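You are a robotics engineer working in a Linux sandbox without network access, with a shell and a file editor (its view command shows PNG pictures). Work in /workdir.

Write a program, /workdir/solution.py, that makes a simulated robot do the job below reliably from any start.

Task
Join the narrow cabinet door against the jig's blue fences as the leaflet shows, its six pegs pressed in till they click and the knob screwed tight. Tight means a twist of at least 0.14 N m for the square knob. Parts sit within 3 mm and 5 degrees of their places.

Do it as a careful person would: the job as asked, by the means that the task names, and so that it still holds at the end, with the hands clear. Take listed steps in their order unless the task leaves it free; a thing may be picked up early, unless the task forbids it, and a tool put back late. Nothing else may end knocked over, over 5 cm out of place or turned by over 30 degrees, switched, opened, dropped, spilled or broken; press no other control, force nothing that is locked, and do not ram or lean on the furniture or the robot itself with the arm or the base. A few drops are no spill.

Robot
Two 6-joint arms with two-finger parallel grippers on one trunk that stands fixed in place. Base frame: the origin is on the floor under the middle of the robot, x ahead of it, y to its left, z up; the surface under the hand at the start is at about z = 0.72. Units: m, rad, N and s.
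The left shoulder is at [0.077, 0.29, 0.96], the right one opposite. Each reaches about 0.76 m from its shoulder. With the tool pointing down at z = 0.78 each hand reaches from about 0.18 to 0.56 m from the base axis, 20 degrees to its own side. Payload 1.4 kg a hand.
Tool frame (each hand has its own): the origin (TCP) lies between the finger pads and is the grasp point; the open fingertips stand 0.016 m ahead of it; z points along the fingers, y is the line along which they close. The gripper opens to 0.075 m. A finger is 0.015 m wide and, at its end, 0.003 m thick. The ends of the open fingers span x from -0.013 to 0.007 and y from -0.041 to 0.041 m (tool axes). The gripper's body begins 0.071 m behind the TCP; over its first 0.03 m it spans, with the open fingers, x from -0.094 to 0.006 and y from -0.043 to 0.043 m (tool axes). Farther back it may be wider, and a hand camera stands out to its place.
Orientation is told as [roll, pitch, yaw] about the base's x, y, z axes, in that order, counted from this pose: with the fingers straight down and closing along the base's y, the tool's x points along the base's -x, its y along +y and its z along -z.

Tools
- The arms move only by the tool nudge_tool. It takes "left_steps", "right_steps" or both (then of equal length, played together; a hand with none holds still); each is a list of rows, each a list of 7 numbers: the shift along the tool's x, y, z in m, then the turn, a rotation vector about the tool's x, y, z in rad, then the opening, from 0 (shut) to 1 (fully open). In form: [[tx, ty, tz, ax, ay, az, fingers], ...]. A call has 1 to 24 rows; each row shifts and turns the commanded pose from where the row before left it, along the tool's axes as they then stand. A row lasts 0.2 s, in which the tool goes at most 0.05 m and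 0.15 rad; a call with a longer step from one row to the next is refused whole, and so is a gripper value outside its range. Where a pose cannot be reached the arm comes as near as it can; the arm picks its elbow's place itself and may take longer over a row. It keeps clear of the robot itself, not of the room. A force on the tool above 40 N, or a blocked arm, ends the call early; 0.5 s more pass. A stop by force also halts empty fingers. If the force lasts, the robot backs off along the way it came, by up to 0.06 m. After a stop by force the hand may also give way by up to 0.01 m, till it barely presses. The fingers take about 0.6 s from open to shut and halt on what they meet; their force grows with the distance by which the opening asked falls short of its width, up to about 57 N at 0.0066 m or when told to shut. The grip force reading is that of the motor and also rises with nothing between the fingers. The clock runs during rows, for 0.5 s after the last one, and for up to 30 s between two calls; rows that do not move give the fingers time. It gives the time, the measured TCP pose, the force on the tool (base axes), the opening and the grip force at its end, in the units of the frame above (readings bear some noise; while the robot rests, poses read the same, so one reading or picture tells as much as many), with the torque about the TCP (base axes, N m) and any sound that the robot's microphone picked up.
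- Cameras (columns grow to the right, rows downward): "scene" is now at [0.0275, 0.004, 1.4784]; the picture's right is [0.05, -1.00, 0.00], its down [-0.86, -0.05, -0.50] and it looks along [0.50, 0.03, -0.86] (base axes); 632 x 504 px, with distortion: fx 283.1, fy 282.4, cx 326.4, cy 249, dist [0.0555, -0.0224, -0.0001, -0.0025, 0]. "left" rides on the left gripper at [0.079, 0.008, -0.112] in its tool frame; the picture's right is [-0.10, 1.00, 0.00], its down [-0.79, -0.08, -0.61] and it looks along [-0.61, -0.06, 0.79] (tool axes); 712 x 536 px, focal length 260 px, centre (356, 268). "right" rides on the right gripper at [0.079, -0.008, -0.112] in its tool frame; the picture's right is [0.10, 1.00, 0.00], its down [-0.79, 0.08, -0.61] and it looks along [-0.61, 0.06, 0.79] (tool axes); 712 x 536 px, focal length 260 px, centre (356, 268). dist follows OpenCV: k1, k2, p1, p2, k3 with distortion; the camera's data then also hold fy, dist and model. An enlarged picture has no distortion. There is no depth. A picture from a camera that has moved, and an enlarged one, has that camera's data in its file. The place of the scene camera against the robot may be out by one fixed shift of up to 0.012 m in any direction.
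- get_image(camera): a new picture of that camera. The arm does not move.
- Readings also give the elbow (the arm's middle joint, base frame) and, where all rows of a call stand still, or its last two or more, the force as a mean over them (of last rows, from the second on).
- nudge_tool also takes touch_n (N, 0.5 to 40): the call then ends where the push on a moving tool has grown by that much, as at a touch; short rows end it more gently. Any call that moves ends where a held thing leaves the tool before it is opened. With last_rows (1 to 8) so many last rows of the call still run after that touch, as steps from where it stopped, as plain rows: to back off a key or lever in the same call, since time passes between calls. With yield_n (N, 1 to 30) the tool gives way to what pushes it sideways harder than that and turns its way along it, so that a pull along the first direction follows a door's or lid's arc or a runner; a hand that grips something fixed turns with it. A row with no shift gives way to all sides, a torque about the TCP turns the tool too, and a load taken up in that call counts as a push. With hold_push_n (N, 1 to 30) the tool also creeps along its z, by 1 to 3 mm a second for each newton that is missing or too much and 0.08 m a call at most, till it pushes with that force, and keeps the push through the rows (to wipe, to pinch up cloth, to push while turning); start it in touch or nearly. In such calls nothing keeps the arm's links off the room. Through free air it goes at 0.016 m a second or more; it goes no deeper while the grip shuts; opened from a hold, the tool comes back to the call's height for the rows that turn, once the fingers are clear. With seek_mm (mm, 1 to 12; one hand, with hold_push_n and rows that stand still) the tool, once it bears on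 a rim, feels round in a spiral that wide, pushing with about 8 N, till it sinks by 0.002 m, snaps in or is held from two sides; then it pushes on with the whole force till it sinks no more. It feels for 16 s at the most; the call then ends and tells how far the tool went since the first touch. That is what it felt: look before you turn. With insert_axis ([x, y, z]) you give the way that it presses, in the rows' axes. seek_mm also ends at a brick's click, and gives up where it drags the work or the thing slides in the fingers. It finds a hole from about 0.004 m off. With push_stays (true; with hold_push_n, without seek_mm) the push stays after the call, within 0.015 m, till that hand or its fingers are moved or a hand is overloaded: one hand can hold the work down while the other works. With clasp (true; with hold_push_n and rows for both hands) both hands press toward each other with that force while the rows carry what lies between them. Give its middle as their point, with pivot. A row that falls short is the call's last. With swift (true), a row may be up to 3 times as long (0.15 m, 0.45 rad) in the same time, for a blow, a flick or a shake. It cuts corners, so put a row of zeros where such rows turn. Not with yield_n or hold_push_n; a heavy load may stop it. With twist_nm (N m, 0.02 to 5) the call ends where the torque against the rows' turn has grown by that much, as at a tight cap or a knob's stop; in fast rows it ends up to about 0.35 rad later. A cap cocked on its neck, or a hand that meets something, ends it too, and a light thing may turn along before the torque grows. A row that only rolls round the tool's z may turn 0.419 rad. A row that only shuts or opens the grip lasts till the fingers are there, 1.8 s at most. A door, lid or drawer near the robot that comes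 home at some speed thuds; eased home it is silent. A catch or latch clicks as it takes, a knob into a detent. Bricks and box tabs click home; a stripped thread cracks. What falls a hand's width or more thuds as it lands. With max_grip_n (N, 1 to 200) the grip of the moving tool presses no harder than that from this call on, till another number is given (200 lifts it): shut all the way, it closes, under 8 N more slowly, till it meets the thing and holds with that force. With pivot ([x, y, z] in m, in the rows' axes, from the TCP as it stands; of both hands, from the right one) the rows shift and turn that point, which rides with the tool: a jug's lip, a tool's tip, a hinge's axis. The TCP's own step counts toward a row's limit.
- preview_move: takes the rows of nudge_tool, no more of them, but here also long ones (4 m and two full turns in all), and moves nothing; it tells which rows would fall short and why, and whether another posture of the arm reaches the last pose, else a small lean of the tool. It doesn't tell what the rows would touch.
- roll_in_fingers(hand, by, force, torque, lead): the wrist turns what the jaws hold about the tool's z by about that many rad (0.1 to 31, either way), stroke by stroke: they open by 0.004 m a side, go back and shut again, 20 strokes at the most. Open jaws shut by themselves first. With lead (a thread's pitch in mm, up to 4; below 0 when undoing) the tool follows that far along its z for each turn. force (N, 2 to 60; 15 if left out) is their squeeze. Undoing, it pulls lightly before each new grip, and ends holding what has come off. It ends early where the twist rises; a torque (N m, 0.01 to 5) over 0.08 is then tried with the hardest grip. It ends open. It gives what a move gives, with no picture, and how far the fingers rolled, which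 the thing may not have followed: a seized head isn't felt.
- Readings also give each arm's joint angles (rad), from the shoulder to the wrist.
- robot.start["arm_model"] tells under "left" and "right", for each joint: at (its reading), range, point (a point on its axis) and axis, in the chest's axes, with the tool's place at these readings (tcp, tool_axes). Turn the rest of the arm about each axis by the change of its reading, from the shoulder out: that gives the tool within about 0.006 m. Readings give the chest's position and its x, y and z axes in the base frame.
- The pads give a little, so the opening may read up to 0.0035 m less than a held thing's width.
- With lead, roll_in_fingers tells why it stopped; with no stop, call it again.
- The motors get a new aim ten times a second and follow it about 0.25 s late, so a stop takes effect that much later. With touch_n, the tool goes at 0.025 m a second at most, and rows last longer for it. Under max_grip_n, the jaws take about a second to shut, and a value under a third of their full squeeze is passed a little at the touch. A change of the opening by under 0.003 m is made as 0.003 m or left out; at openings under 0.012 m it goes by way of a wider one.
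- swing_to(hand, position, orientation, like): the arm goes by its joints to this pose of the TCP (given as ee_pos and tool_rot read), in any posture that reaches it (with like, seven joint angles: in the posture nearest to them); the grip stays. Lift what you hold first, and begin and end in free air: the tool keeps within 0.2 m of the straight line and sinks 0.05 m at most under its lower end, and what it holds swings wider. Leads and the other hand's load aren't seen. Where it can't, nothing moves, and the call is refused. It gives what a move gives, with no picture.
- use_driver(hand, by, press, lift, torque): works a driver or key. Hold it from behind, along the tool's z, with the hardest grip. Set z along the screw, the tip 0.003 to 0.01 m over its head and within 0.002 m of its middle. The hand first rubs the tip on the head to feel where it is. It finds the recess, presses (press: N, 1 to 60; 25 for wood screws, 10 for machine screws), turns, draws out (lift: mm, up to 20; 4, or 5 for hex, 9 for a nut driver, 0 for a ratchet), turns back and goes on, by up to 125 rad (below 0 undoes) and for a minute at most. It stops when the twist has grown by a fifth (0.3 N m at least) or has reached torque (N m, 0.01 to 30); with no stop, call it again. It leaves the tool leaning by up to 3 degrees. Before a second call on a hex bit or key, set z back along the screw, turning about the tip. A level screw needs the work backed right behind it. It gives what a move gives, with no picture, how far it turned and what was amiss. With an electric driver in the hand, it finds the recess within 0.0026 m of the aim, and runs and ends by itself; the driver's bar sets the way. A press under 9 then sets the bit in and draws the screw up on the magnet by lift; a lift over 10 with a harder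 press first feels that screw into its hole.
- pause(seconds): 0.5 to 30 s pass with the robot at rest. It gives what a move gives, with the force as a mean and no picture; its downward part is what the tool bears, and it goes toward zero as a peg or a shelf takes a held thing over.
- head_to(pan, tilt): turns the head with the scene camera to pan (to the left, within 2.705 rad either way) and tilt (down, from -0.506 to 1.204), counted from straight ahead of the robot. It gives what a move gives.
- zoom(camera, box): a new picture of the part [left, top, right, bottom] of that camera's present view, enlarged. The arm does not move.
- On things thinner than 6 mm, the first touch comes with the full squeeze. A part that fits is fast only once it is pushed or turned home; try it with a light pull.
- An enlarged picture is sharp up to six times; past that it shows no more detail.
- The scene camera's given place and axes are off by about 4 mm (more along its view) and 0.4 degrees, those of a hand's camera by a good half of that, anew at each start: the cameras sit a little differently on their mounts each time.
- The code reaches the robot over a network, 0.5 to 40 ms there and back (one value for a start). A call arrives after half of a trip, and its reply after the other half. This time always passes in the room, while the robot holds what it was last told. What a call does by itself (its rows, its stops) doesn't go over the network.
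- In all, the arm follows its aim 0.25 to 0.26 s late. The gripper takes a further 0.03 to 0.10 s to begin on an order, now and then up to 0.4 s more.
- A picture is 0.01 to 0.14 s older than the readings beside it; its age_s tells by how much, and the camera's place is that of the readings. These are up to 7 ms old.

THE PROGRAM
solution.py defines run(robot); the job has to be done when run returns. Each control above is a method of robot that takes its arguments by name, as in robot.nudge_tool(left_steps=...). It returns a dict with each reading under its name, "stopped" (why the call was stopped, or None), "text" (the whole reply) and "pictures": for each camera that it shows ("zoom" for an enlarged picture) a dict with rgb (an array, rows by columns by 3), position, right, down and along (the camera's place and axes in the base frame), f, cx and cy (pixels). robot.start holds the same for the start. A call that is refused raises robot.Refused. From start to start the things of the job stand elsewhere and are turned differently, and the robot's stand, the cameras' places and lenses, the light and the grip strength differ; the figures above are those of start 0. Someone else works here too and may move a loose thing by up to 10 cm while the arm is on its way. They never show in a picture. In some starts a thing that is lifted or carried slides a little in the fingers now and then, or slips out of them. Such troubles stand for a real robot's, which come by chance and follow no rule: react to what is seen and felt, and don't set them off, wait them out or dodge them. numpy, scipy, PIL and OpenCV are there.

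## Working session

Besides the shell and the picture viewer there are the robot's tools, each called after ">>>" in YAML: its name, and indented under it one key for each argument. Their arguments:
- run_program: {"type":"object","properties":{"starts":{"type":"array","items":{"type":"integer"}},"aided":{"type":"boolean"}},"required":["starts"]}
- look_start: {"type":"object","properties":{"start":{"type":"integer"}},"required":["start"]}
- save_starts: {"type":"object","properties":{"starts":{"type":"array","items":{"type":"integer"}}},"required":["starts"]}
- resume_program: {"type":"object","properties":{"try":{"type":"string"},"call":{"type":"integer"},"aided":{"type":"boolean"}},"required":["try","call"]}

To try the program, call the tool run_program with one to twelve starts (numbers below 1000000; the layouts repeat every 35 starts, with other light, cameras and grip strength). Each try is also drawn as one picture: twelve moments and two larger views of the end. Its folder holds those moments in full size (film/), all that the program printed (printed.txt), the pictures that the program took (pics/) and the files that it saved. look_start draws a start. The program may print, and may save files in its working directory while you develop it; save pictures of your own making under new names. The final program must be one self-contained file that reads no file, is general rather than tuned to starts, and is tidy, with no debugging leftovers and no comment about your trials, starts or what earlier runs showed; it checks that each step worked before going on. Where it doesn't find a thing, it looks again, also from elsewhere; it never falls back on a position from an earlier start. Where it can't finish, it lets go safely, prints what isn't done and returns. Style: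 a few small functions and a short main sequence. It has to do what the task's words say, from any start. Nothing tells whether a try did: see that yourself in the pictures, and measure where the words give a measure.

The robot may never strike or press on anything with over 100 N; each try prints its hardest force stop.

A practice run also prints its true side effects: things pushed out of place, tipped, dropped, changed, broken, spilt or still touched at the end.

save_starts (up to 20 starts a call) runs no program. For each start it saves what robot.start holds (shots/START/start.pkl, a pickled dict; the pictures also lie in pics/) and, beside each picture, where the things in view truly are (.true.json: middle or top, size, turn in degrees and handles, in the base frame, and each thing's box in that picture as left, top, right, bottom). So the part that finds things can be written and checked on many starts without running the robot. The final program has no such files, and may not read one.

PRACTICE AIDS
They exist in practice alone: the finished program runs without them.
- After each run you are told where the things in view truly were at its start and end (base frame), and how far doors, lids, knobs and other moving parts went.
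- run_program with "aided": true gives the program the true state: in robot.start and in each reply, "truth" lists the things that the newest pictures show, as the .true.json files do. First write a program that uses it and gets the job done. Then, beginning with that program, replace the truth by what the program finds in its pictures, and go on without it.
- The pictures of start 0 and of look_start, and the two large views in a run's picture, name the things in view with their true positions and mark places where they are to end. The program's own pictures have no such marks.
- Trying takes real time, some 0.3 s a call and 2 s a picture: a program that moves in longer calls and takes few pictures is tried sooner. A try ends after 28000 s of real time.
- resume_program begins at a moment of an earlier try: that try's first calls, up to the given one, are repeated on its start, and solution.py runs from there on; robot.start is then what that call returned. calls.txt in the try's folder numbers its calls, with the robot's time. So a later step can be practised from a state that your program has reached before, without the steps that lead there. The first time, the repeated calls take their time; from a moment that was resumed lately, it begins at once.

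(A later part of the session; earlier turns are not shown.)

```bash
cd /workdir && cat src/60_carry.py
```

```text
# ---------------------------------------------------------------- picking up and putting down

HOVER = 0.035
SQUEEZE = 35
LYING = pose((0, 0, 0.007), turn((0, -np.pi / 2, 0)))
TILTS = np.r_[-40, -37, -33, -28, -20:41:10, 45, 50, 54] * DEG
Grip = namedtuple("Grip", "hold width opening cost")


@functools.cache
def pinch(tilt, depth):
    """A point of the pad near its tip and this high above its lowest corner, from the tool's origin."""
    axes = tool_axes(0, tilt)
    corners = np.array([(x, 0, z) for x, z in TIP_SIDES]) @ axes.T / 1000
    level = corners[:, 2].min() + depth
    back, front = sorted((a + (b - a) * (level - a[2]) / (b[2] - a[2]) for a, b in zip(corners, np.roll(corners, 1, 0))
                          if (a[2] < level) != (b[2] < level)), key=lambda end: end @ axes[:, 2])
    return front + (back - front) * min(0.5, 0.007 / norm(back - front))


def hand_at(point, yaw, tilt, depth):
    return pose(point - turn((0, 0, yaw)) @ pinch(tilt, depth), tool_axes(yaw, tilt))


def grip_spots(thing):
    """Where the fingers may meet the thing: point, the way they point, its width, the pads' depth, and a cost."""
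    half, quarter = np.pi, np.pi / 2
    if thing.kind == "peg" and abs(thing.pose[2, 2]) > 0.7:
        return [(thing.place + 0.001 * UP, k * 15 * DEG, 0.014, 0.004, 0) for k in range(24)]
    if thing.kind == "peg":
        along = np.arctan2(-thing.pose[1, 2], -thing.pose[0, 2])
        return [(apply(thing.pose, (0, 0, 0.0036)), along + k * 15 * DEG, 0.014, 0.0056, 0) for k in (0, 12)] + [
            (apply(thing.pose, (0, 0, -0.006)), along + k * quarter, 0.022, 0.0056, 12) for k in (1, 3)] + [
            (thing.place, along + k * 15 * DEG, 0.018, 0.0056, 15 + abs(wrap(k, 12))) for k in range(24) if 0 < abs(wrap(k, 12)) < 5]
    spots = {"stile": [((0, y, 0.01), quarter, 0.042, 0.007, abs(y) * 40) for y in (0, -0.025, 0.025)],
             "panel": [((0, y, 0.01), quarter, 0.058, 0.0075, abs(y) * 30) for y in (0, -0.02, 0.02)],
             "knob": [((0, 0, 0.021), yaw, 0.03, 0.007, 0) for yaw in (0, quarter)]}.get(
        thing.kind, [((0, 0, 0.01), 0, 0.04, 0.007, 0)])
    return [(apply(thing.pose, point), heading(thing.pose) + yaw + flip + skew * DEG, width + abs(skew) / 2000, depth,
             cost + (skew != 0) * 15 + abs(skew) / 5)
            for point, yaw, width, depth, cost in spots for flip in (0, half)
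            for skew in ((0,) if thing.kind in ("stile", "panel") else (0, -15, 15, -30, 30))]


def grips_of(thing):
    back, play = inverse(thing.pose), 0.007 if thing.kind == "peg" else 0.011
    return [Grip(back @ hand_at(point, yaw, tilt, depth), width, width + play, cost + (tilt - 0.3) ** 2 / 2)
            for point, yaw, width, depth, cost in grip_spots(thing) for tilt in TILTS]


def strain(bench, arm, tools, opening, ignore):
    """A cost for having the hand at each of these poses: endless out of reach or in collision."""
    costs = np.full(len(tools), np.inf)
    wrists = apply(tools, [(-0.044, 0, -0.19)])[:, 0]
    some = np.flatnonzero((norm(wrists - arm.pivots[0]) < 0.64) & (tools[:, 2, 2] < -0.4))
    if len(some):
        q, miss = arm.solve(tools[some])
        some, q = some[miss < 3e-4], q[miss < 3e-4]
    if len(some):
        above, miss = arm.solve(shifted(tools[some], (HOVER + 0.01) * UP), q, 6)
        some, q, above = some[miss < 3e-4], q[miss < 3e-4], above[miss < 3e-4]
    if len(some):
        slack = np.minimum(q - arm.limits[0], arm.limits[1] - q)
        gaps = np.minimum(bench.gaps(tools[some], opening, ignore), np.minimum(plate_gaps(arm, q), plate_gaps(arm, above)) / 6)
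        costs[some] = np.where(gaps > 0, 4 * np.exp(-slack / 0.12).sum(1) + 12 * np.exp(-gaps.clip(0) / 0.001), np.inf)
    return costs


def strains(bench, arm, thing, grips, places):
    """The strain of each grip (rows) with the thing at each place (columns)."""
    costs = np.full((len(grips), len(places)), np.inf)
    for opening in {grip.opening for grip in grips}:
        rows = [k for k, grip in enumerate(grips) if grip.opening == opening]
        tools = places[None] @ np.array([grips[k].hold for k in rows])[:, None]
        costs[rows] = strain(bench, arm, tools.reshape(-1, 4, 4), opening, [thing]).reshape(len(rows), -1)
    return costs


def as_peg_hold(hold):
    """The hold on a peg, turned about the peg so that it lies with the fingers level and from above."""
    hold = flat(0, 0, 0, np.pi / 2 - np.arctan2(hold[1, 1], hold[0, 1])) @ hold
    return hold if hold[0, 2] < 0 else flat(0, 0, 0, np.pi) @ hold


class Route:
    """Ways to bring a thing of some kind to one of the goals, if need be by putting it down and taking it anew."""

    def __init__(self, bench, kind, goals, goal_costs=0.0):
        self.bench, self.kind, self.goals, self.goal_costs = bench, kind, np.array(goals), goal_costs

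    def to_goals(self, arm, thing, grips):
        costs = np.full((len(grips), len(self.goals)), np.inf)
        exact = [k for k, grip in enumerate(grips) if grip.cost < 10]
        costs[exact] = strains(self.bench, arm, thing, [grips[k] for k in exact], self.goals)
        others = [other for other in self.bench.loose if other is not thing and other.kind != "holder"]
        return costs + np.where(clearance(self.goals, thing.shape.skin, 0.0, others) > 0, self.goal_costs, np.inf)

    def stops(self, thing):
        """Free places on the table and on the jig's board, and for each what it costs to go on from there."""
        bench, rest = self.bench, LYING if self.kind == "peg" else np.eye(4)
        spots = [(x, y, TABLE) for x in np.arange(max(bench.front + 0.02, 0.25), bench.jig.place[0] - 0.03, 0.04)
                 for y in np.arange(-0.2, min(0.21, bench.left - 0.08), 0.05)]
        places = np.array([flat(*spot, yaw) @ rest for spot in spots for yaw in np.arange(12) * 30 * DEG])
        places = places[clearance(places, thing.shape.skin, 0.0, bench.things_but(thing) + bench.furniture) > 0.018]
        if self.kind not in ("peg", "stile"):
            more = np.array([bench.jig.pose @ flat(-0.115, y, BOARD - TABLE, yaw)
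                             for y in np.arange(-0.32, -0.07, 0.04) for yaw in np.arange(12) * 30 * DEG])
            places = np.vstack([places, more[clearance(more, thing.shape.skin, 0.0, bench.things_but(thing, bench.jig)) > 0.012]])
        if not len(places):
            raise Trouble("there is no room to put anything down")
        grips, onward = grips_of(Thing(self.kind, flat(0, 0, TABLE) @ rest)), np.full(len(places), np.inf)
        for arm in bench.arms:
            costs = self.to_goals(arm, thing, grips).min(1) + [grip.cost for grip in grips]
            best = [k for k in np.argsort(costs)[:8] if costs[k] < np.inf]
            if best:
                there = strains(bench, arm, thing, [grips[k] for k in best], places) + costs[best, None]
                onward = np.minimum(onward, there.min(0))
        return places, np.minimum(onward, 100 + 50 * norm(places[:, :2, 3] - (0.33, 0)))

    def first_grip(self):
        """The arm, thing and grip that begin the easiest way."""
        options = []
        for thing, arm in itertools.product(self.bench.loose, self.bench.arms):
            if thing.kind == self.kind:
                grips = grips_of(thing)
                costs = strains(self.bench, arm, thing, grips, thing.pose[None])[:, 0] + [grip.cost for grip in grips]
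                best = [k for k in np.argsort(costs)[:40] if costs[k] < np.inf]
                grips = [self.as_held(grips[k]) for k in best], [grips[k] for k in best]
                if best:
                    options.append((arm, thing, *grips, costs[best], self.to_goals(arm, thing, grips[0]).min(1)))
        if not options:
            return None
        if min((costs + onward).min() for *_, costs, onward in options) > 18:
            places, onward = self.stops(options[0][1])
            places, onward = places[np.argsort(onward)[:120]], np.sort(onward)[:120]
            for arm, thing, held, _, _, direct in options:
                by_stop = (strains(self.bench, arm, thing, held[:12], places) + onward).min(1) + 10
                direct[:12] = np.minimum(direct[:12], by_stop)
        arm, thing, _, grips, costs, onward = min(options, key=lambda o: (o[4] + o[5].clip(max=999)).min())
        debug("plan", self.kind, arm.side, (costs + onward.clip(max=999)).min(), costs[(costs + onward.clip(max=999)).argmin()])
        return arm, thing, grips[(costs + onward.clip(max=999)).argmin()]

    def as_held(self, grip):
        """The grip as it is once the fingers have shut and turned the thing square to them."""
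        if self.kind != "peg":
            return grip._replace(hold=flat(0, 0, 0, -wrap(heading(grip.hold), np.pi / 2)) @ grip.hold, cost=0)
        return grip._replace(hold=as_peg_hold(grip.hold)) if grip.cost < 10 else grip

    def fetch(self):
        """Gives the arm that then holds such a thing, and the goal that it reaches best."""
        for _ in range(6):
            first = self.first_grip()
            if first is None:
                draw_out(self.bench, self.bench.any(self.kind))
            if first is None or not pick(self.bench, *first):
                continue
            arm, thing, grip = first
            held = [self.as_held(grip)._replace(hold=arm.hold)]
            costs = self.to_goals(arm, thing, held)[0]
            if costs.min() < 18:
                return arm, self.goals[costs.argmin()]
            places, onward = self.stops(thing)
            onward = onward + strains(self.bench, arm, thing, held, places)[0]
            if costs.min() < onward.min() + 10:
                return arm, self.goals[costs.argmin()]
            put_down(self.bench, arm, places[onward.argmin()] if onward.min() < np.inf else arm.origin)
        raise Trouble(f"the {self.kind} could not be brought into reach")


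def fingertip_on(bench, point, ignore, way=np.zeros(3)):
    """The arm and its easiest pose with the lowest edge of the shut fingers at the point, and free to go this way."""
    fingers, tools, costs = hand_points(0.0)[0][:2 * len(FINGER_POINTS)], [], []
    for yaw, tilt in itertools.product(np.arange(-90, 91, 15) * DEG, np.arange(-37.5, 46, 7.5) * DEG):
        spots = fingers @ tool_axes(yaw, tilt).T
        tools.append(pose(point - spots[spots[:, 2] < spots[:, 2].min() + 0.0003].mean(0), tool_axes(yaw, tilt)))
        costs.append(2 * abs(tilt))
    costs = np.array([sum(strain(bench, arm, shifted(np.array(tools), by), 0.0, ignore) for by in (0 * way, way)) / 2
                      + costs + 2 * (arm is not bench.active) for arm in bench.arms])
    if costs.min() == np.inf:
        raise Trouble("no fingertip gets there")
    side, best = np.unravel_index(costs.argmin(), costs.shape)
    return bench.arms[side], tools[best]


def draw_out(bench, thing):
    """Presses a fingertip on a thing that no grip reaches, and slides it to where one does."""
    ways = np.vstack([ring(radius, 0, corners=8)[1:] for radius in (0.03, 0.055, 0.08)])
    others, grips = bench.things_but(thing) + bench.furniture, [grip for grip in grips_of(thing) if grip.cost < 10]
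    free = np.all([clearance(shifted(thing.pose, share * ways), thing.shape.skin, 0.0, others) > 0.01 * share
                   for share in (0.3, 0.6, 1)], 0)
    costs = np.min([strains(bench, arm, thing, grips, shifted(thing.pose, ways)).min(0) for arm in bench.arms], 0)
    costs = np.where(free, costs + 20 * norm(ways), np.inf)
    if costs.min() == np.inf or thing.kind == "peg":
        raise Trouble(f"the {thing.kind} can't be taken")
    way, top = ways[costs.argmin()], np.array([0.004, 0.007, 0.025 if thing.kind == "knob" else 0.019])
    arm, touch = fingertip_on(bench, apply(thing.pose, top), [thing], way)
    arm.opening, planned = 0.0, thing.place
    bench.travel(arm, shifted(touch, HOVER * UP))
    find_again(bench, arm, thing)
    lower(arm, shifted(touch, thing.place - planned), force=4, beyond=0.005)
    start = arm.pose
    arm.move(shifted(start, way), pace=0.15, hold_push_n=6)
    debug("drawn", arm.side, way, twist_to(start, arm.pose) * 1000, arm.force)
    thing.pose = shifted(thing.pose, -arm.miss(start) * (1, 1, 0))
    arm.swing(arm.read)
    arm.move(shifted(arm.pose, HOVER * UP))


def lower(arm, target, point=(0, 0, 0), force=8, tolerance=0.001, beyond=0.0):
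    """Straight down till a point that rides on the tool is where the target has it; the last of the way slowly."""
    if not arm.move(shifted(target, 0.007 * UP), pace=0.3, touch_n=16):
        raise Trouble("the hand met something on its way down")
    arm.creep(apply(target, point) - beyond * UP, point, force, tolerance)


def pick(bench, arm, thing, grip):
    """Takes the thing and lifts it; tells False if a close look shows that it lies otherwise than planned."""
    planned = hover(bench, arm, thing, grip)
    if thing.kind == "peg":
        find_peg_again(bench, arm, thing)
    else:
        find_again(bench, arm, thing)
    change = twist_to(planned, thing.pose @ grip.hold)
    if norm(change[:3]) > 0.008 or norm(change[3:]) > 0.25:
        return False
    close_on(bench, arm, thing, grip)
    arm.move(shifted(arm.pose, HOVER * UP))
    check_hold(arm)
    return True


def hover(bench, arm, thing, grip):
    arm.opening = min(0.075, grip.opening + 0.016 * (thing.kind == "peg"))
    bench.travel(arm, shifted(thing.pose @ grip.hold, (HOVER + 0.01) * UP))
    return thing.pose @ grip.hold


def close_on(bench, arm, thing, grip):
    target = thing.pose @ grip.hold
    gaps = [bench.gaps(target[None], grip.opening + extra, [thing])[0] for extra in (0, 0.005, 0.01)]
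    arm.opening = min(0.075, grip.opening + 0.005 * (np.array(gaps[1:]) > min(gaps[0], 0.002) - 1e-4).sum())
    arm.move(shifted(target, 0.025 * UP))
    if thing.kind == "peg":
        lower(arm, shifted(target, 0.008 * UP))
        bench.look(arm, thing, sliding(0.001, 0.05 * (abs(thing.pose[2, 2]) < 0.7)), apply(thing.pose, thing.shape.points))
        target = thing.pose @ grip.hold
        arm.creep(target[:3, 3])
    else:
        lower(arm, target)
    debug("grasp", arm, thing, target)
    if norm(arm.miss(target)) > 0.004:
        raise Trouble(f"the fingers don't get round the {thing.kind}")
    arm.grip(0.0, max_grip_n=SQUEEZE)
    if thing.kind != "peg":
        thing.pose = twisted(thing.pose, np.r_[0, 0, 0, wrap(heading(arm.pose) - heading(thing.pose), np.pi / 2) * UP])
    arm.held, arm.hold, arm.origin = thing, inverse(thing.pose) @ arm.pose, thing.pose
    if thing.kind == "peg" and grip.cost < 10:
        arm.hold = as_peg_hold(arm.hold)
    arm.hold = arm.hold @ pose((0, inverse(arm.hold)[1, 3] - inverse(grip.hold)[1, 3], 0))


def find_again(bench, arm, thing, doubt=0.003):
    if bench.look(arm, thing, sliding(doubt, 0.8 * doubt / thing.shape.radius)) < 0.45:
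        raise Trouble(f"the {thing.kind} is not where it was")


def find_peg_again(bench, arm, peg):
    bench.look(arm)
    view = Overview(bench.picture, arm.pose @ arm.mount, gripper_things(arm.pose, arm.width))
    seen = view.peg_near(peg.place, [thing for thing in bench.things if thing is not peg])
    debug("peg", view, peg, seen)
    if seen.match < 0.6:
        raise Trouble("the peg is not where it was")
    if abs(seen.pose[2, 2]) > 0.7 and seen.pose[2, 2] * peg.pose[2, 2] > 0.7:
        seen.pose = pose(seen.place, peg.pose[:3, :3])
    peg.pose = seen.pose


def check_hold(arm):
    """Sees how the thing sits in the fingers."""
    thing = arm.held
    if arm.width < 0.003:
        arm.held = None
        raise Trouble(f"the {thing.kind} is not in the fingers")
    thing.pose = inverse(arm.hold)
    picture = arm.picture(apply(arm.pose @ thing.pose, thing.shape.points), 0.006)
    fingers = gripper_things(np.eye(4), arm.width)
    loose = 0.001 / thing.shape.radius
    root = spread(0.001, 0.0005, 0.001, 0.3 * loose, max(0.025, loose), max(0.015, 0.3 * loose))
    fits = [Fit([picture], np.eye(4), arm.mount, FIXED, [(thing, root * scale)], fingers).search().refine()
            for scale in (1, 2, 2, 3, 3, 4, 6)]
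    fit = max(fits, key=lambda fit: fit.matches[0] - 0.015 * fits.index(fit))
    debug("hold", fit, arm, thing)
    if fit.matches[0] > 0.55:
        arm.hold = inverse(fit.poses()[1])


def put_down(bench, arm, goal):
    thing = arm.held
    bench.travel(arm, shifted(goal @ arm.hold, (HOVER - 0.01) * UP))
    check_hold(arm)
    bench.look(arm)
    target, middle = goal @ arm.hold, inverse(arm.hold)[:3, 3]
    lower(arm, target, middle, 3, beyond=0.005)
    debug("put", arm, thing, goal)
    thing.pose = shifted(goal, -arm.miss(target, middle) * (1, 1, 0))
    let_go(arm)


def let_go(arm):
    arm.grip(arm.width + 0.008)
    arm.held = None
    arm.move(shifted(arm.pose, HOVER * UP))
```

```bash
cd /workdir && cat src/70_frame.py src/80_pegs.py src/85_knob.py src/89_work.py
```

```text
# ---------------------------------------------------------------- joining the frame

Slot = namedtuple("Slot", "kind x y yaw short aside")
SLOTS = [Slot("stile", -0.021, -0.165, 0, np.arange(0.016, 0.12, 0.02), 0.004),
         Slot("rail", -0.065, -0.02, 0, (0.028, 0.04, 0.055), 0.011),
         Slot("panel", -0.065, -0.0925, 0, (0.019, 0.03, 0.045), 0.004),
         Slot("rail", -0.065, -0.165, 0, (0.028, 0.04, 0.055), 0.011),
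         Slot("panel", -0.065, -0.2375, 0, (0.019, 0.03, 0.045), 0.004),
         Slot("knob rail", -0.065, -0.31, 0, (0.028, 0.04, 0.055), 0.011),
         Slot("stile", -0.109, -0.165, np.pi, (0.028, 0.04), 0.004)]
Face = namedtuple("Face", "reach floor top opening")
FRONTS = {"stile": Face(0.021, 0.005, 0.019, 0.07), "panel": Face(0.029, 0.003, 0.0113, 0.05),
          "rail": Face(0.0452, 0.003, 0.0114, 0.011)}
SIDES = {"stile": Face(0.165, 0.009, 0.019, 0.013), "panel": Face(0.052, 0.004, 0.0127, 0.013),
         "rail": Face(0.02, 0.009, 0.019, 0.013)}
DOOR_PLAY = sliding(0.002, 0.008)


def home_of(bench, slot):
    return bench.jig.pose @ flat(slot.x, slot.y, BOARD - TABLE, slot.yaw)


def offset(bench, part, slot):
    """How far the part lies beyond and to the left of its place, and by how much it is turned."""
    x, y, _ = apply(inverse(bench.jig.pose), part.place)
    return x - slot.x, y - slot.y, wrap(heading(part.pose) - heading(bench.jig.pose), np.pi)


def touching(face, way, tilt):
    """The hand's pose, from the middle of a part's foot, with the fingers on the face that is pushed this way."""
    axes = tool_axes(0, tilt)
    fingers = hand_points(face.opening)[0][:2 * len(FINGER_POINTS)] @ axes.T
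    floor = fingers[:, 2].min() - face.floor
    low = fingers[fingers[:, 2] < floor + face.top]
    contact = low[low @ way > (low @ way).max() - 0.0008].mean(0)
    return pose(-face.reach * way - (contact[0], contact[1], floor), axes)


def come_beside(bench, part, faces, way, travel):
    """Lowers the fingers next to the part. Gives the arm, and its pose when it touches."""
    face, along = faces[part.kind.split()[-1]], bench.jig.pose[:3, :3] @ way
    holds = np.array([touching(face, way, tilt * DEG) for tilt in (22, 28, 10, 34, 0, 40, -12, 48)])
    askew = wrap(heading(part.pose) - heading(bench.jig.pose), np.pi)
    tools = shifted(pose(part.place, bench.jig.pose[:3, :3]) @ holds, np.cross(askew * UP, -face.reach * along))
    costs = np.array([strain(bench, arm, shifted(tools, -0.005 * along), face.opening, [])
                      + strain(bench, arm, shifted(tools, (travel + 0.004) * along), face.opening, bench.things)
                      + 0.7 * np.arange(len(holds)) for arm in bench.arms])
    if costs.min() == np.inf:
        raise Trouble(f"the {part.kind} can't be pushed")
    side, best = np.unravel_index(costs.argmin(), costs.shape)
    arm, touch, planned = bench.arms[side], tools[best], part.pose
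    arm.opening = face.opening
    bench.travel(arm, shifted(touch, 0.025 * UP - 0.005 * along))
    find_again(bench, arm, part, 0.0005)
    part.pose = planned
    lower(arm, shifted(touch, -0.005 * along))
    debug("beside", arm.side, round(np.arcsin(-touch[2, 0]) / DEG), arm.miss(touch) * -1000)
    return arm, touch


def push_forward(bench, part, way, more):
    """Pushes the part this far towards the back fence; aiming further by some more gives the force."""
    forward = bench.jig.pose[:3, 0]
    arm, touch = come_beside(bench, part, FRONTS, np.array([1.0, 0, 0]), way)
    for share in np.linspace(0, 1, int(way / 0.03) + 2)[1:]:
        arm.move(shifted(touch, (share * way - 0.004) * forward), pace=0.12, touch_n=18)
    arm.shift(arm.miss(shifted(touch, (way + more) * forward)), touch_n=16)
    debug("pushed", arm, twist_to(shifted(touch, way * forward), arm.pose))
    part.pose = shifted(part.pose, forward * np.clip(-arm.miss(touch) @ forward, 0, way))
    back = shifted(arm.pose, -0.006 * forward)
    arm.move(back, shifted(back, HOVER * UP - 0.01 * forward))


def nudge_aside(bench, part, way):
    """The opening fingers shift the part this far to the left."""
    arm, _ = come_beside(bench, part, SIDES, np.array([0, np.sign(way), 0]), 0.0)
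    planned = part.pose
    find_again(bench, arm, part, 0.0005)
    gap = clearance(arm.pose[None], *hand_points(arm.width), [part])[0]
    debug("nudge", part.kind, arm.side, way * 1000, gap * 1000)
    narrow = arm.opening
    arm.grip(arm.width + 2 * (gap + abs(way)))
    arm.grip(narrow)
    part.pose = shifted(planned, way * bench.jig.pose[:3, 1])
    arm.move(shifted(arm.pose, 0.025 * UP))


def slide_home(bench, part, slot):
    """First sideways into line, then forward into the groove, till the head camera shows it in its place."""
    guided = (slot.kind.endswith("rail") or slot.yaw) and not bench.play.size
    for count in range(10):
        bench.inspect(part, sliding(0.004, 0.003 / part.shape.radius))
        beyond, left, askew = offset(bench, part, slot)
        debug("offset", part.kind, beyond * 1000, left * 1000, askew / DEG)
        allowed = min(0.0008 + 0.00025 * count, 0.002)
        if beyond < -0.01 and not (-0.0022 if guided else -0.008) < left < 0.002:
            nudge_aside(bench, part, -left + 0.0005)
        elif -beyond + abs(askew) * SIDES[part.kind.split()[-1]].reach > allowed + 0.0004:
            push_forward(bench, part, -beyond, min(0.0035 + 0.0015 * count, 0.009))
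        elif left < -allowed and not guided:
            nudge_aside(bench, part, -left + 0.0015)
        else:
            return
    raise Trouble(f"the {part.kind} does not go home")


def square_up(bench):
    """Brings the closed frame back against the fences by its front stile."""
    bench.play = DOOR_PLAY
    slide_home(bench, bench.joined[len(SLOTS) - 1], SLOTS[-1])


def lined_up(bench, slot):
    """The part that already lies on the board in front of this slot, if any."""
    for part in bench.loose:
        beyond, left, askew = offset(bench, part, slot)
        facing = slot.kind != "stile" or np.cos(heading(part.pose) - heading(home_of(bench, slot))) > 0
        if part.kind == slot.kind and facing and part.place[2] > TABLE + 0.006 and abs(askew) < 0.1:
            if -slot.short[-1] - 0.01 < beyond < 0.003 and -0.015 < left < 0.004:
                return part
    return None


def join(bench, slot):
    home, part = home_of(bench, slot), lined_up(bench, slot)
    if part is None:
        flips = (0,) if slot.kind == "stile" else (0, np.pi)
        goals = [shifted(home, bench.jig.pose[:3, :3] @ (-short, -slot.aside, 0)) @ flat(0, 0, 0, flip)
                 for short in slot.short for flip in flips]
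        arm, goal = Route(bench, slot.kind, goals, 20 * np.repeat(slot.short, len(flips))).fetch()
        part = arm.held
        put_down(bench, arm, goal)
    slide_home(bench, part, slot)
    bench.loose.remove(part)
    bench.joined.append(part)

# ---------------------------------------------------------------- the pegs

HOLES = [(x, y) for y in (-0.31, -0.165, -0.02) for x in (-0.03, -0.1)]
PEG_TIP = np.array([0, 0, -0.017])


def bring_over(bench, arm, goal, part, spot, tip):
    """Brings the held thing's tip to just above a spot of the part. Gives the spot, and the tip in the tool's frame."""
    above = pose(apply(part.pose, spot) + 0.005 * UP - tip, goal[:3, :3])
    bench.travel(arm, shifted(above @ arm.hold, 0.018 * UP))
    bench.look(arm, part, sliding(0.001, 0.003))
    check_hold(arm)
    point = apply(inverse(arm.hold), tip)
    lower(arm, pose(apply(part.pose, spot) + 0.005 * UP - tip, goal[:3, :3]) @ arm.hold, point)
    if not bench.look(arm, part, sliding(0.0007, 0.002), apply(part.pose, spot) + np.outer((0, 0.015), UP)):
        raise Trouble(f"the {part.kind} is not where it was")
    return apply(part.pose, spot), point


def fit_in(bench, kind, part, spot, tip, depth, force):
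    """Fetches a thing and lets its tip down past the spot; where it bears on the rim, it tries again close by."""
    arm, goal = Route(bench, kind, [flat(*apply(part.pose, spot) - tip, k * 15 * DEG) for k in range(24)]).fetch()
    for aside in (0, 0, 0.001, -0.001, 0.002, -0.002):
        rim, point = bring_over(bench, arm, goal, part, spot, tip)
        arm.creep(rim - depth * UP + aside * np.cross(UP, arm.pose[:3, 1]), point, force)
        debug("depth", kind, (rim - arm.bearing(point)) * 1000, arm.force)
        if rim[2] - arm.bearing(point)[2] > min(depth / 2, 0.0035):
            return arm
        arm.ease()
    raise Trouble(f"the {kind} does not go into its place")


def take_again(bench, peg, stile, mouth):
    """Takes hold of a peg that stands in its hole; gives the arm."""
    grips = grips_of(peg)
    seated = pose(apply(stile.pose, mouth) + 0.005 * UP, peg.pose[:3, :3])
    costs = np.array([strains(bench, arm, peg, grips, seated[None])[:, 0] + [grip.cost for grip in grips] for arm in bench.arms])
    side, best = np.unravel_index(costs.argmin(), costs.shape)
    arm = bench.arms[side]
    hover(bench, arm, peg, grips[best])
    peg_height(bench, arm, peg, stile, mouth)
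    close_on(bench, arm, peg, grips[best])
    return arm


def peg_height(bench, arm, peg, stile, mouth):
    """How far the head of the peg in this hole stands off the stile."""
    peg.pose = pose((*apply(stile.pose, mouth)[:2], peg.place[2]), turn(heading(peg.pose) * UP))
    root = spread(0.0007, 0.0007, 0.003, 0.02, 0.02, 0)
    if bench.look(arm, peg, root, apply(peg.pose, peg.shape.points)) < 0.45:
        raise Trouble("the peg is not in its hole")
    debug("proud", (peg.place[2] - 0.005 - DOOR_TOP) * 1000)
    return peg.place[2] - 0.005 - DOOR_TOP


def set_peg(bench, hole):
    """Presses a peg into the hole till it clicks; one that stays proud is taken higher up and pressed again."""
    square_up(bench)
    place = apply(bench.jig.pose, (*hole, DOOR_TOP - TABLE))
    stile, mouth = min(((part, mouth) for part in bench.joined for mouth in part.shape.holes),
                       key=lambda pair: norm(apply(pair[0].pose, pair[1]) - place))
    peg = next((peg for peg in bench.loose if norm(peg.place - place - 0.007 * UP) < 0.008 and peg.pose[2, 2] > 0.9), None)
    for count in range(3):
        arm = take_again(bench, peg, stile, mouth) if peg else fit_in(bench, "peg", stile, mouth, PEG_TIP, 0.004, 6)
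        arm.grip(0.0, max_grip_n=200)
        peg, place = arm.held, apply(stile.pose, mouth)
        clicked = arm.creep(place - 0.03 * UP, apply(inverse(arm.hold), PEG_TIP), 31)
        debug("clicked", clicked, arm.force)
        arm.ease()
        peg.pose = pose(place + (0.005 if clicked else 0.007) * UP)
        let_go(arm)
        if peg_height(bench, arm, peg, stile, mouth) < (0.0013 if clicked else 0.0005 * count):
            bench.loose.remove(peg)
            bench.joined.append(peg)
            return
    raise Trouble("the peg does not go home")

# ---------------------------------------------------------------- the knob

STUD_FOOT, STUD_TOP = np.array([0, 0, 0.019]), np.array([0, 0, 0.031])
STEP = 15 * DEG
SEATING, FIRM = 0.12, 0.3


def about(place, angle):
    """A clockwise turn about the upright through this place."""
    return flat(*place, -angle) @ pose(-place)


def sweep(bench, arm, knob, tool):
    """Through how many steps the hand can turn the knob from this pose on, and at what strain."""
    costs = strain(bench, arm, np.array([about(knob.place, k * STEP) @ tool for k in range(13)]), 0.055, [knob])
    count = int(np.argmax(np.r_[costs, np.inf] > 7)) - 1
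    return count, costs[:count + 1].mean() if count > 0 else np.inf


def best_stroke(bench, knob):
    """The arm, grip and number of steps of the longest easy turn."""
    grips = [grip._replace(opening=0.055) for grip in grips_of(knob) if grip.cost < 10 and grip.hold[2, 0] <= 1e-6]
    options = [(arm, grip, *sweep(bench, arm, knob, knob.pose @ grip.hold)) for arm in bench.arms for grip in grips]
    return max(options, key=lambda o: min(o[2], 7) + 0.2 * o[2] - 0.3 * o[3] + 3 * o[1].hold[2, 0] + (o[0] is bench.active))[:3]


def knob_height(bench, arm, knob, rail):
    """How far the knob's foot stands off the door."""
    knob.pose = flat(*rail.place[:2], knob.place[2], heading(knob.pose))
    if bench.look(arm, knob, spread(0.002, 0.002, 0.002, 0.01, 0.01, 0.1), apply(knob.pose, knob.shape.points)) < 0.45:
        raise Trouble("the knob is not on its stud")
    return knob.place[2] - DOOR_TOP


def set_knob(bench, rail):
    """Fetches the knob and lets it down over the stud."""
    arm = fit_in(bench, "knob", rail, STUD_TOP, np.zeros(3), 0.012, 4)
    knob = arm.held
    knob.pose = flat(*apply(rail.pose, STUD_FOOT) + 0.0045 * UP, heading(arm.pose @ inverse(arm.hold)))
    arm.ease()
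    let_go(arm)
    return knob


def stroke(bench, knob, rail, firm):
    """Takes the knob and turns it once, keeping the door at the fences. Tells whether the twist stopped it."""
    arm, grip, steps = best_stroke(bench, knob)
    if steps < 1:
        raise Trouble("no hand can turn the knob")
    hover(bench, arm, knob, grip)
    knob_height(bench, arm, knob, rail)
    close_on(bench, arm, knob, grip)
    angle, pace, twist = (min(20 * DEG, steps * STEP), 0.13, FIRM) if firm else (steps * STEP, 0.4, SEATING)
    start, back = arm.pose, (home_of(bench, SLOTS[5])[:3, 3] - rail.place + (0.001 * firm, 0, 0)).clip(-0.005, 0.005) * (1, 1, 0)
    arm.move(*[shifted(about(knob.place, share * angle) @ start, share * back) for share in np.linspace(0, 1, 9)[1:]],
             pace=pace, twist_nm=twist)
    resisted = bool(arm.stopped) and "torque" in arm.stopped["stopped"]
    knob.pose = about(knob.place, heading(start) - heading(arm.pose)) @ knob.pose
    debug("turned", arm.side, firm, round(wrap(heading(start) - heading(arm.pose)) / DEG), "z", (knob.place[2] - DOOR_TOP) * 1000, back * 1000, resisted)
    let_go(arm)
    return resisted


def screw_knob(bench):
    """Runs the knob down its stud; once it seats, slow strokes tighten it."""
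    square_up(bench)
    rail = bench.joined[5]
    knob = next((thing for thing in bench.loose if thing.kind == "knob" and thing.pose[2, 2] > 0.95
                 and norm(thing.place - apply(rail.pose, STUD_FOOT)) < 0.009), None) or set_knob(bench, rail)
    careful = 0
    for _ in range(70):
        resisted = stroke(bench, knob, rail, careful > 0)
        if resisted and careful and knob_height(bench, bench.active, knob, rail) < 0.0015:
            bench.loose.remove(knob)
            bench.joined.append(knob)
            return
        careful = 2 if resisted else max(0, careful - 1)
    raise Trouble("the knob does not get tight")

# ---------------------------------------------------------------- the job

def empty_hands(bench):
    """Puts back what a hand still holds, and frees the fingers."""
    for arm in bench.arms:
        if arm.held and arm.width < 0.003:
            arm.held = None
        if arm.held:
            put_down(bench, arm, arm.origin)


def attempt(bench, step, *arguments):
    """Does a step; after a mishap it looks at the table anew and tries again."""
    for tries_left in range(4, -1, -1):
        try:
            return step(bench, *arguments)
        except (Trouble, bench.robot.Refused):
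            debug("trouble")
            if not tries_left:
                raise
        empty_hands(bench)
        bench.survey()
```

```bash
cd /workdir && cat exp/util.py exp/e2.py exp/e11.py; cat sm.sh lg.sh ed.py; cat dev.py; cat sim.py sim2.sh
```

```text
import pickle,time,traceback,sys
np.set_printoptions(precision=2,suppress=True,linewidth=200)
def overlay(fit,k=0):
    pic=fit.pictures[k]; im=pic.rgb.copy(); u=fit.project(pic,fit.visible())[0]
    for w in u: cv2.circle(im,(int(w[0]*16),int(w[1]*16)),10,(255,0,0),-1,cv2.LINE_AA,4)
    return im
COUNT=[0]; LOG=[]; CALLS=[0]
def save(name,im):
    COUNT[0]+=1; cv2.imwrite(f'o{COUNT[0]:03d}_{name}.jpg',im[...,::-1]); return COUNT[0]
def mm(t): return np.r_[t[:3]*1000,t[3:]/DEG].round(1)
def log(*a):
    s=f'[{CALLS[0]}] '+' '.join(f'{x:.3f}' if isinstance(x,float) else str(x) for x in a)
    with open('log.txt','a') as f: f.write(s+'\n')
def debug(what,*a):
    if what=='look':
        fit,arm,focus=a; n=save('look',np.hstack([overlay(fit,k) for k in range(len(fit.pictures))])); P=fit.poses()
        log(f'o{n} look',arm.side,f'{fit.overall:.2f}','arm',mm(twist_to(fit.starts[0],P[0])),*([focus.kind,f'{fit.matches[0]:.2f}',mm(twist_to(fit.starts[1],P[1]))[[0,1,5]]] if focus else []))
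    elif what=='inspect':
        fit,part=a; n=save('inspect',overlay(fit)); log(f'o{n} inspect',part.kind,f'{fit.matches[0]:.2f} {fit.overall:.2f}',mm(twist_to(fit.starts[0],fit.poses()[0]))[:3])
    elif what=='press':
        arm,miss=a; log('  press',(miss*1000).round(1),'flex',((arm.bearing((0,0,0))-arm.pose[:3,3])*1000).round(1),arm.force,arm.reply.get('heard',''))
    elif what=='hold':
        fit,arm,thing=a; n=save('hold',overlay(fit)); log(f'o{n} hold',thing.kind,f'{fit.matches[0]:.2f} w{arm.width*1000:.1f}',mm(twist_to(fit.starts[1],fit.poses()[1])))
    elif what=='grasp':
        arm,thing,target=a; log('grasp',arm.side,thing.kind,thing.place.round(3),'tilt',round(np.arcsin(-target[2,0])/DEG),'miss',mm(twist_to(target,arm.pose)),arm.force)
    elif what=='put':
        arm,thing,goal=a; log('put',arm.side,thing.kind,goal[:3,3].round(3),'miss',mm(twist_to(goal,arm.pose@inverse(arm.hold))),arm.force)
    elif what=='peg':
        view,peg,seen=a; f=Fit([view.picture],view.camera,np.eye(4),FIXED,[(seen,FIXED)]); n=save('peg',overlay(f)); log(f'o{n} peg {seen.match:.2f}',mm(twist_to(peg.pose,seen.pose)))
    elif what=='shift':
        arm,by,before,step=a; log('  shift',(by*1000).round(1),'err',((arm.pose-before)[:3,3]*1000-by*1000).round(1),'dq',(step[:3]*1000).round(0),'q3 %.2f'%arm.q[2],arm.force)
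    elif what=='trouble': log('TROUBLE',' < '.join(f.name for f in traceback.extract_tb(sys.exc_info()[2])[::-1]),repr(sys.exc_info()[1]))
    elif what=='pushed': log('pushed',mm(a[1]),a[0].force)
    else: log(what,*a)
REC=[]
_send=Arm.send
def _rec(self,commands,**o):
    q0,c0=self.q,self.command; r=_send(self,commands,**o)
    REC.append(dict(call=CALLS[0],side=self.side,q0=q0,c0=c0,commands=np.array(commands),q=self.q,c=self.command,lead=self.lead,read=self.read,pose=self.pose,o=o,reply={k:v for k,v in self.reply.items() if k!='pictures'},by=sys._getframe(2).f_code.co_name))
    return r
Arm.send=_rec
def dump(): pickle.dump(REC,open('rec.pkl','wb'))
class Counted:
    def __init__(s,r): s.r=r; s.start=r.start; s.Refused=r.Refused
    def __getattr__(s,n):
        f=getattr(s.r,n)
        def g(**k):
            CALLS[0]+=1; r=f(**k)
            extra=[l for l in r['text'].split('\n') if l and not l.startswith(('left_','right_','left joints','right joints','time','chest','head','stops so'))] if n in('nudge_tool','roll_in_fingers','pause','swing_to') else []
            if extra: log('   >',' | '.join(extra)[:400])
            return r
        return g
def checkpoint(b,name):
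    b.use(None)
    th=lambda t:(t.kind,t.pose)
    d=dict(start={k:v for k,v in b.robot.start.items() if k!='truth'},jig=b.jig.pose,leaflet=b.leaflet.pose,head=b.head,scene=b.robot.get_image(camera='scene')['pictures']['scene'],front=b.front,left=b.left,loose=list(map(th,b.loose)),joined=list(map(th,b.joined)),
      active=b.arms.index(b.active) if b.active else None,arms=[{k:getattr(a,k) for k in 'errors covariance q opening read command mount width force taut'.split()} for a in b.arms],calls=0)
    d['calls']=CALLS[0]; pickle.dump(d,open(f'cp_{name}.pkl','wb')); log('CHECKPOINT',name)
def restore(robot,path):
    d=pickle.load(open(path,'rb')); r=Counted(robot); r.start=d['start']; CALLS[0]=d['calls']
    b=Bench.__new__(Bench); b.robot=r; b.arms=[Arm(r,'left'),Arm(r,'right')]
    for a,s in zip(b.arms,d['arms']): a.__dict__.update(s)
    b.jig,b.leaflet=Thing('jig',d['jig']),Thing('leaflet',d['leaflet']); b.scene=Picture(d['scene']); b.head,b.front,b.left=d['head'],d['front'],d['left']
    b.loose,b.joined=[Thing(*t) for t in d['loose']],[Thing(*t) for t in d['joined']]; b.active=None if d['active'] is None else b.arms[d['active']]
    b.play=DOOR_PLAY if len(b.joined)>=7 else FIXED; b.furnish(); return b
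def bare_arms(robot,n):
    now=robot.start; r=Counted(robot); r.start=pickle.load(open(f'/workdir/shots/{n}/start.pkl','rb')); arms=[Arm(r,'left'),Arm(r,'right')]
    for a in arms: a.note(now); a.command=a.read; a.opening=a.width
    return arms
def stages(b,t0,first=0):
    steps=[(join,slot) for slot in SLOTS]+[(set_peg,h) for h in HOLES]+[(screw_knob,),(square_up,)]
    for k,step in list(enumerate(steps))[first:]:
        attempt(b,*step); log('DONE',k,step[0].__name__,round(time.time()-t0))
        if k in (6,12): checkpoint(b,str(k+1))
    b.use(None); log('FINAL',[(np.array(offset(b,p,s))*(1000,1000,1/DEG)).round(1).tolist() for p,s in zip(b.joined,SLOTS)])
    print('done')
def run(robot):
    t0=time.time(); b=None
    try:
        b=Bench(Counted(robot)); log('missing',b.missing(),'front',b.front,'left',b.left,'jig',b.jig.place)
        for arm in b.arms: b.calibrate(arm)
        stages(b,t0)
    except Exception as e:
        log(traceback.format_exc()); print('FAILED',repr(e))
    dump()
def run(robot):
    t0=time.time()
    try:
        b=restore(robot,'/workdir/runs/023_start20/cp_frame.pkl')
        for hole in HOLES:
            attempt(b,set_peg,hole); log('PEGGED',hole,time.time()-t0)
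        checkpoint(b,'pegs')
        print('done')
    except Exception as e:
        log(traceback.format_exc()); print('FAILED',repr(e))
    dump()
#!/bin/bash
# sm.sh NNN [starts] : events per start
r=$1; shift
for d in $(if [ $# -gt 0 ]; then for s in $@; do echo runs/${r}_start$s; done; else ls -dv runs/${r}_*; fi); do
 echo "== $(basename $d) $(grep -h missing $d/log.txt | head -1 | grep -o "missing \[[^]]*\]" | grep -v '\[\]')"
 grep -v "^ " $d/log.txt | grep "DONE\|TROUBLE\|left the tool\|thud\|FINAL\|crack\|passed its limit" | sed -E "s/^\[([0-9]+)\] DONE ([0-9]+).*/<\2>/; s/.*left the tool.*/SLIP/; s/.*heard: thud.*/thud/; s/^\[([0-9]+)\] TROUBLE ([a-z_]+) < ([a-z_]+).* [A-Za-z]+\((.*)\)/\1:\2<\3 \4/; s/.*passed its limit at ([0-9]+) N.*/FORCE\1/" | tr '\n' ' ' | sed -E 's/(<[0-9]+> )+(<[0-9]+>)/\2/g' | cut -c1-${W:-700}; echo
done
#!/bin/bash
# lg.sh RUN [from-call] [to-call] : compact log
awk -v a=${2:-0} -v b=${3:-99999} '{n=substr($1,2)+0} /^\[/{on=(n>=a&&n<=b)} on' runs/$1/log.txt | grep -v '^ *[~^]*$' | sed -E 's/ +/ /g; s/\[ /[/g; s/ \]/]/g' | cut -c1-${W:-150}
def sub(p,a,b):
    p=p if '/' in p or '.' in p else __import__('glob').glob(f'/workdir/src/{p}*.py')[0]
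    s=open(p).read(); assert s.count(a)>=1,(p,a); open(p,'w').write(s.replace(a,b))
def between(p,a,b,new):
    p=p if '/' in p or '.' in p else __import__('glob').glob(f'/workdir/src/{p}*.py')[0]
    s=open(p).read(); i=s.index(a); j=s.index(b,i) if b else len(s); open(p,'w').write(s[:i]+new+s[j:])
import glob,pickle,sys,time,os
import numpy as np
np.set_printoptions(precision=2,suppress=True,linewidth=200)
for f in sorted(glob.glob('/workdir/src/[0-8]*.py')): exec(compile(open(f).read(),f,'exec'))
from dump import show
def overlay(fit,k=0):
    pic=fit.pictures[k]; im=pic.rgb.copy(); u=fit.project(pic,fit.visible())[0]
    for w in u: cv2.circle(im,(int(w[0]*16),int(w[1]*16)),12,(255,0,0),-1,cv2.LINE_AA,4)
    return im
KIND={'door stile':('stile',90),'door rail':('rail',90),'knob rail':('knob rail',90),'raised panel':('panel',90),'square knob':('knob',0),'peg holder':('holder',90)}
def from_truth(truth):
    out=[]
    for t in truth:
        if t['name'] in KIND:
            k,a=KIND[t['name']]; out.append(Thing(k,flat(*t['centre'][:2],round(t['foot_top_z'][0],3),(t['yaw']+a)*DEG)))
    return out
def read_pose(r,h): return pose(r[h+'_ee_pos'],Rotation.from_euler('xyz',r[h+'_tool_rot']).as_matrix()@FINGERS_DOWN)
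def draw(pic,cam,things,im=None,col=(255,0,0)):
    im=pic.rgb.copy() if im is None else im
    for t in things:
        f=Fit([pic],cam,np.eye(4),FIXED,[(t,FIXED)]); u=f.project(pic,f.visible())[0]
        for w in u: cv2.circle(im,(int(w[0]*16),int(w[1]*16)),10,col,-1,cv2.LINE_AA,4)
        c=pic.pixels(cam,t.place); cv2.putText(im,f'{t.kind} {t.match:.2f}',(int(c[0]),int(c[1])),0,0.45,(255,255,0),1)
    return im
def debug(*a): pass
import json
from PIL import Image
def load(p):
    d=json.load(open(p+'.json')); d['rgb']=np.array(Image.open(p+'.png').convert('RGB')); return Picture(d)
def load_raw(p):
    d=json.load(open(p+'.json')); d['rgb']=np.array(Image.open(p+'.png').convert('RGB')); return d
def surveys(run):
    """all head mosaics of a run"""
    fs=sorted(glob.glob(f'/workdir/runs/{run}/pics/*.png'),key=lambda f:int(os.path.basename(f).split('_')[0])); out=[]
    for i,f in enumerate(fs):
        if f.endswith('scene.png') and len(fs)>i+6 and all(g.endswith('zoom.png') for g in fs[i+1:i+7]): out.append(mosaic([load_raw(g[:-4]) for g in fs[i+1:i+7]]))
    return out
"""offline planning harness: perfect arms, no pictures"""
exec(open('dev.py').read())
import traceback
VERB='-v' in sys.argv
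class Refused(Exception): pass
class Fake:
    Refused=Refused
    def __init__(s,start):
        s.start=start; s.L={h:Linkage(start,h) for h in ('left','right')}; s.calls=0
        for l in s.L.values(): l.errors=l.errors*0
        s.cmd={h:read_pose(start,h) for h in s.L}; s.q={h:l.zero for h,l in s.L.items()}; s.w={h:.075 for h in s.L}; s.rows=0
    def reply(s):
        r={'stopped':None,'text':''}
        for h,l in s.L.items():
            T=l.chain(s.q[h])[0]; r[h+'_ee_pos']=T[:3,3]; r[h+'_tool_rot']=Rotation.from_matrix(T[:3,:3]@FINGERS_DOWN).as_euler('xyz'); r[h+'_width']=s.w[h]; r[h+'_ft_force']=[0,0,0]; r[h+'_joint angles']=np.insert(s.q[h],2,0); r[h+'_moment']=[0,0,0]
        return r
    def nudge_tool(s,**k):
        s.calls+=1
        for h in s.L:
            for row in k.get(h+'_steps',[]):
                assert norm(row[:3])<=.05 and norm(row[3:6])<=.15 and 0<=row[6]<=1,row
                s.cmd[h]=s.cmd[h]@pose(row[:3],turn(row[3:6])); s.w[h]=max(row[6]*.075,.014); s.rows+=1
            if h+'_steps' in k: s.q[h]=s.L[h].solve(s.cmd[h],s.q[h],40)[0]
        return s.reply()
    def swing_to(s,hand,position,orientation,**k):
        s.calls+=1; s.cmd[hand]=pose(position,Rotation.from_euler('xyz',orientation).as_matrix()@FINGERS_DOWN); s.q[hand]=s.L[hand].solve(s.cmd[hand])[0]; return s.reply()
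FRICTION_LAG=FRICTION_LAG*0; USUAL_ERRORS=USUAL_ERRORS*0
Bench.look=lambda *a,**k:1.0
Bench.inspect=lambda s,*a:s.use(None)
Bench.survey=lambda s:s.use(None)
Arm.find_mount=lambda s:True
check_hold=lambda arm:None
find_peg_again=lambda *a:None
HEIGHTS=itertools.cycle((0.004,0.0))
def peg_height(bench,arm,peg,stile,mouth):
    h=next(HEIGHTS); peg.pose=pose(apply(stile.pose,mouth)+(0.005+h)*UP); return h
NOTE=[]
def debug(what,*a):
    if what=='grasp': NOTE.append(f"{a[0].side[0].upper()}{round(np.arcsin(-a[2][2,0])/DEG)}")
    if what=='drawn': NOTE.append('DRAWN')
    if what=='beside': NOTE.append(f'{a[0][0]}{a[1]}')
    if what=='trouble': NOTE.append('TROUBLE('+'<'.join(f.name for f in traceback.extract_tb(sys.exc_info()[2])[:0:-1])+': '+str(sys.exc_info()[1])+')')
    if what=='plan' and VERB: print('   ',*a)
def make(n):
    start=pickle.load(open(f'shots/{n}/start.pkl','rb')); r=Fake(start)
    L=pickle.load(open('layouts.pkl','rb'))[n]
    b=Bench.__new__(Bench); b.robot=r; b.arms=[Arm(r,'left'),Arm(r,'right')]; b.joined=[]; b.active=None
    for a in b.arms: a.swing(a.parking)
    b.jig=Thing('jig',L['jig']); b.leaflet=Thing('leaflet',L['leaflet']); b.loose=[Thing(*t) for t in L['loose']]
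    b.front=b.jig.place[0]-.23; b.left=b.jig.place[1]+.23; b.furnish(); return b
def trial(n,parts):
    b=make(n); t0=time.time(); NOTE.clear()
    try:
        if 'f' in parts:
            for a in b.arms: b.calibrate(a)
        for slot in SLOTS:
            if 'f' in parts: NOTE.append('|'); attempt(b,join,slot)
            else:
                p=next(t for t in b.loose if t.kind==slot.kind); b.loose.remove(p); b.joined.append(p); p.pose=home_of(b,slot)
        for hole in HOLES if 'p' in parts else ():
            if any(t.kind=='peg' for t in b.loose): NOTE.append('|'); attempt(b,set_peg,hole)
        if 'k' in parts: NOTE.append('|'); attempt(b,fit_knob)
        res='ok'
    except Trouble as e: res='FAIL '+str(e)+' '+'<'.join(f.name for f in traceback.extract_tb(sys.exc_info()[2])[:0:-1])
    seen=[]
    for x in NOTE:
        if not (x.startswith('TROUBLE') and x in seen): seen.append(x)
    print(n,res,b.robot.calls,f'{time.time()-t0:.0f}s',' '.join(seen),flush=True)
if __name__=='__main__':
    for n in eval(sys.argv[2]): trial(n,sys.argv[1])
export OMP_NUM_THREADS=1 OPENBLAS_NUM_THREADS=1
(timeout 570 python sim.py $1 "list(${2:-range(35)})[::2]" > /tmp/a.txt 2>&1 &  timeout 570 python sim.py $1 "list(${2:-range(35)})[1::2]" > /tmp/b.txt 2>&1; wait); cat /tmp/a.txt /tmp/b.txt | grep -v '^ *[~^]*$' | sort -n -s | cut -c1-${W:-200}
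```

```bash
cd /workdir && W=900 ./sm.sh 041; ls runs | tail -15; df -h . | tail -1; du -sh runs
```

```text
== 041_start1 
<2> 263:find_again<pick 'the rail is not where it was' <8> 803:fit_in<set_peg 'the peg does not go into its place' 953:fit_in<set_peg 'the peg does not go into its place' 1063:fit_in<set_peg 'the peg does not go into its place' 1242:creep<set_peg 'the hand was stopped on its way down' 1268:inspect<slide_home 'the stile is not where it should be' 

== 041_start2 
<5> 427:find_again<come_beside 'the stile is not where it was' 440:lower<close_on 'the hand met something on its way down' 453:lower<close_on 'the hand met something on its way down' 466:lower<close_on 'the hand met something on its way down' 476:find_again<pick 'the stile is not where it was' 

== 041_start3 
<0> 91:find_again<pick 'the rail is not where it was' <1> SLIP 166:travel<put_down 'the hand was stopped on its way' 

== 041_start4 
<5> 414:find_again<pick 'the stile is not where it was' <6> 562:fit_in<set_peg 'the peg does not go into its place' <7> 922:fit_in<set_peg 'the peg does not go into its place' <8> 1316:fit_in<set_peg 'the peg does not go into its place' 1475:fit_in<set_peg 'the peg does not go into its place' 1646:fit_in<set_peg 'the peg does not go into its place' 1778:fit_in<set_peg 'the peg does not go into its place' 1934:fit_in<set_peg 'the peg does not go into its place' 

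== 041_start5 
<8> 913:fit_in<set_peg 'the peg does not go into its place' <9> SLIP 1166:travel<bring_over 'the hand was stopped on its way' 1304:peg_height<set_peg 'the peg is not in its hole' <14> [2030] FINAL [[-1.2, -2.1, -0.1], [-0.5, -1.5, -0.6], [-1.0, -1.3, -0.5], [-1.9, -1.2, -0.6], [-1.8, -0.8, -0.4], [-2.0, -0.8, -0.6], [-1.1, -0.2, -0.1]] 

== 041_start6 
<6> 546:fit_in<set_peg 'the peg does not go into its place' 644:lower<bring_over 'the hand met something on its way down' <9> 1159:peg_height<take_again 'the peg is not in its hole' 1204:peg_height<take_again 'the peg is not in its hole' 1216:peg_height<take_again 'the peg is not in its hole' 1228:peg_height<take_again 'the peg is not in its hole' 1240:peg_height<take_again 'the peg is not in its hole' 

== 041_start8 
<8> 712:fit_in<set_peg 'the peg does not go into its place' 843:fit_in<set_peg 'the peg does not go into its place' 957:fit_in<set_peg 'the peg does not go into its place' 1085:fit_in<set_peg 'the peg does not go into its place' 1202:fit_in<set_peg 'the peg does not go into its place' 

== 041_start9 
<7> 666:fit_in<set_peg 'the peg does not go into its place' SLIP 

== 041_start10 
<4> 343:draw_out<fetch "the knob rail can't be taken" 349:draw_out<fetch "the knob rail can't be taken" 355:draw_out<fetch "the knob rail can't be taken" 361:draw_out<fetch "the knob rail can't be taken" 367:draw_out<fetch "the knob rail can't be taken" 

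== 041_start13 
57:find_again<come_beside 'the stile is not where it was' <6> 514:find_peg_again<pick 'the peg is not where it was' 525:find_peg_again<pick 'the peg is not where it was' <7> 761:fit_in<set_peg 'the peg does not go into its place' 948:fit_in<set_peg 'the peg does not go into its place' 1124:fit_in<set_peg 'the peg does not go into its place' 1306:fit_in<set_peg 'the peg does not go into its place' 1491:fit_in<set_peg 'the peg does not go into its place' 

036_start20
037_start20
038_start20
039_start20
040_start20
041_start1
041_start10
041_start13
041_start2
041_start3
041_start4
041_start5
041_start6
041_start8
041_start9
/dev/vda        252G  4.8G   77G   6% /
3.1G	runs
```

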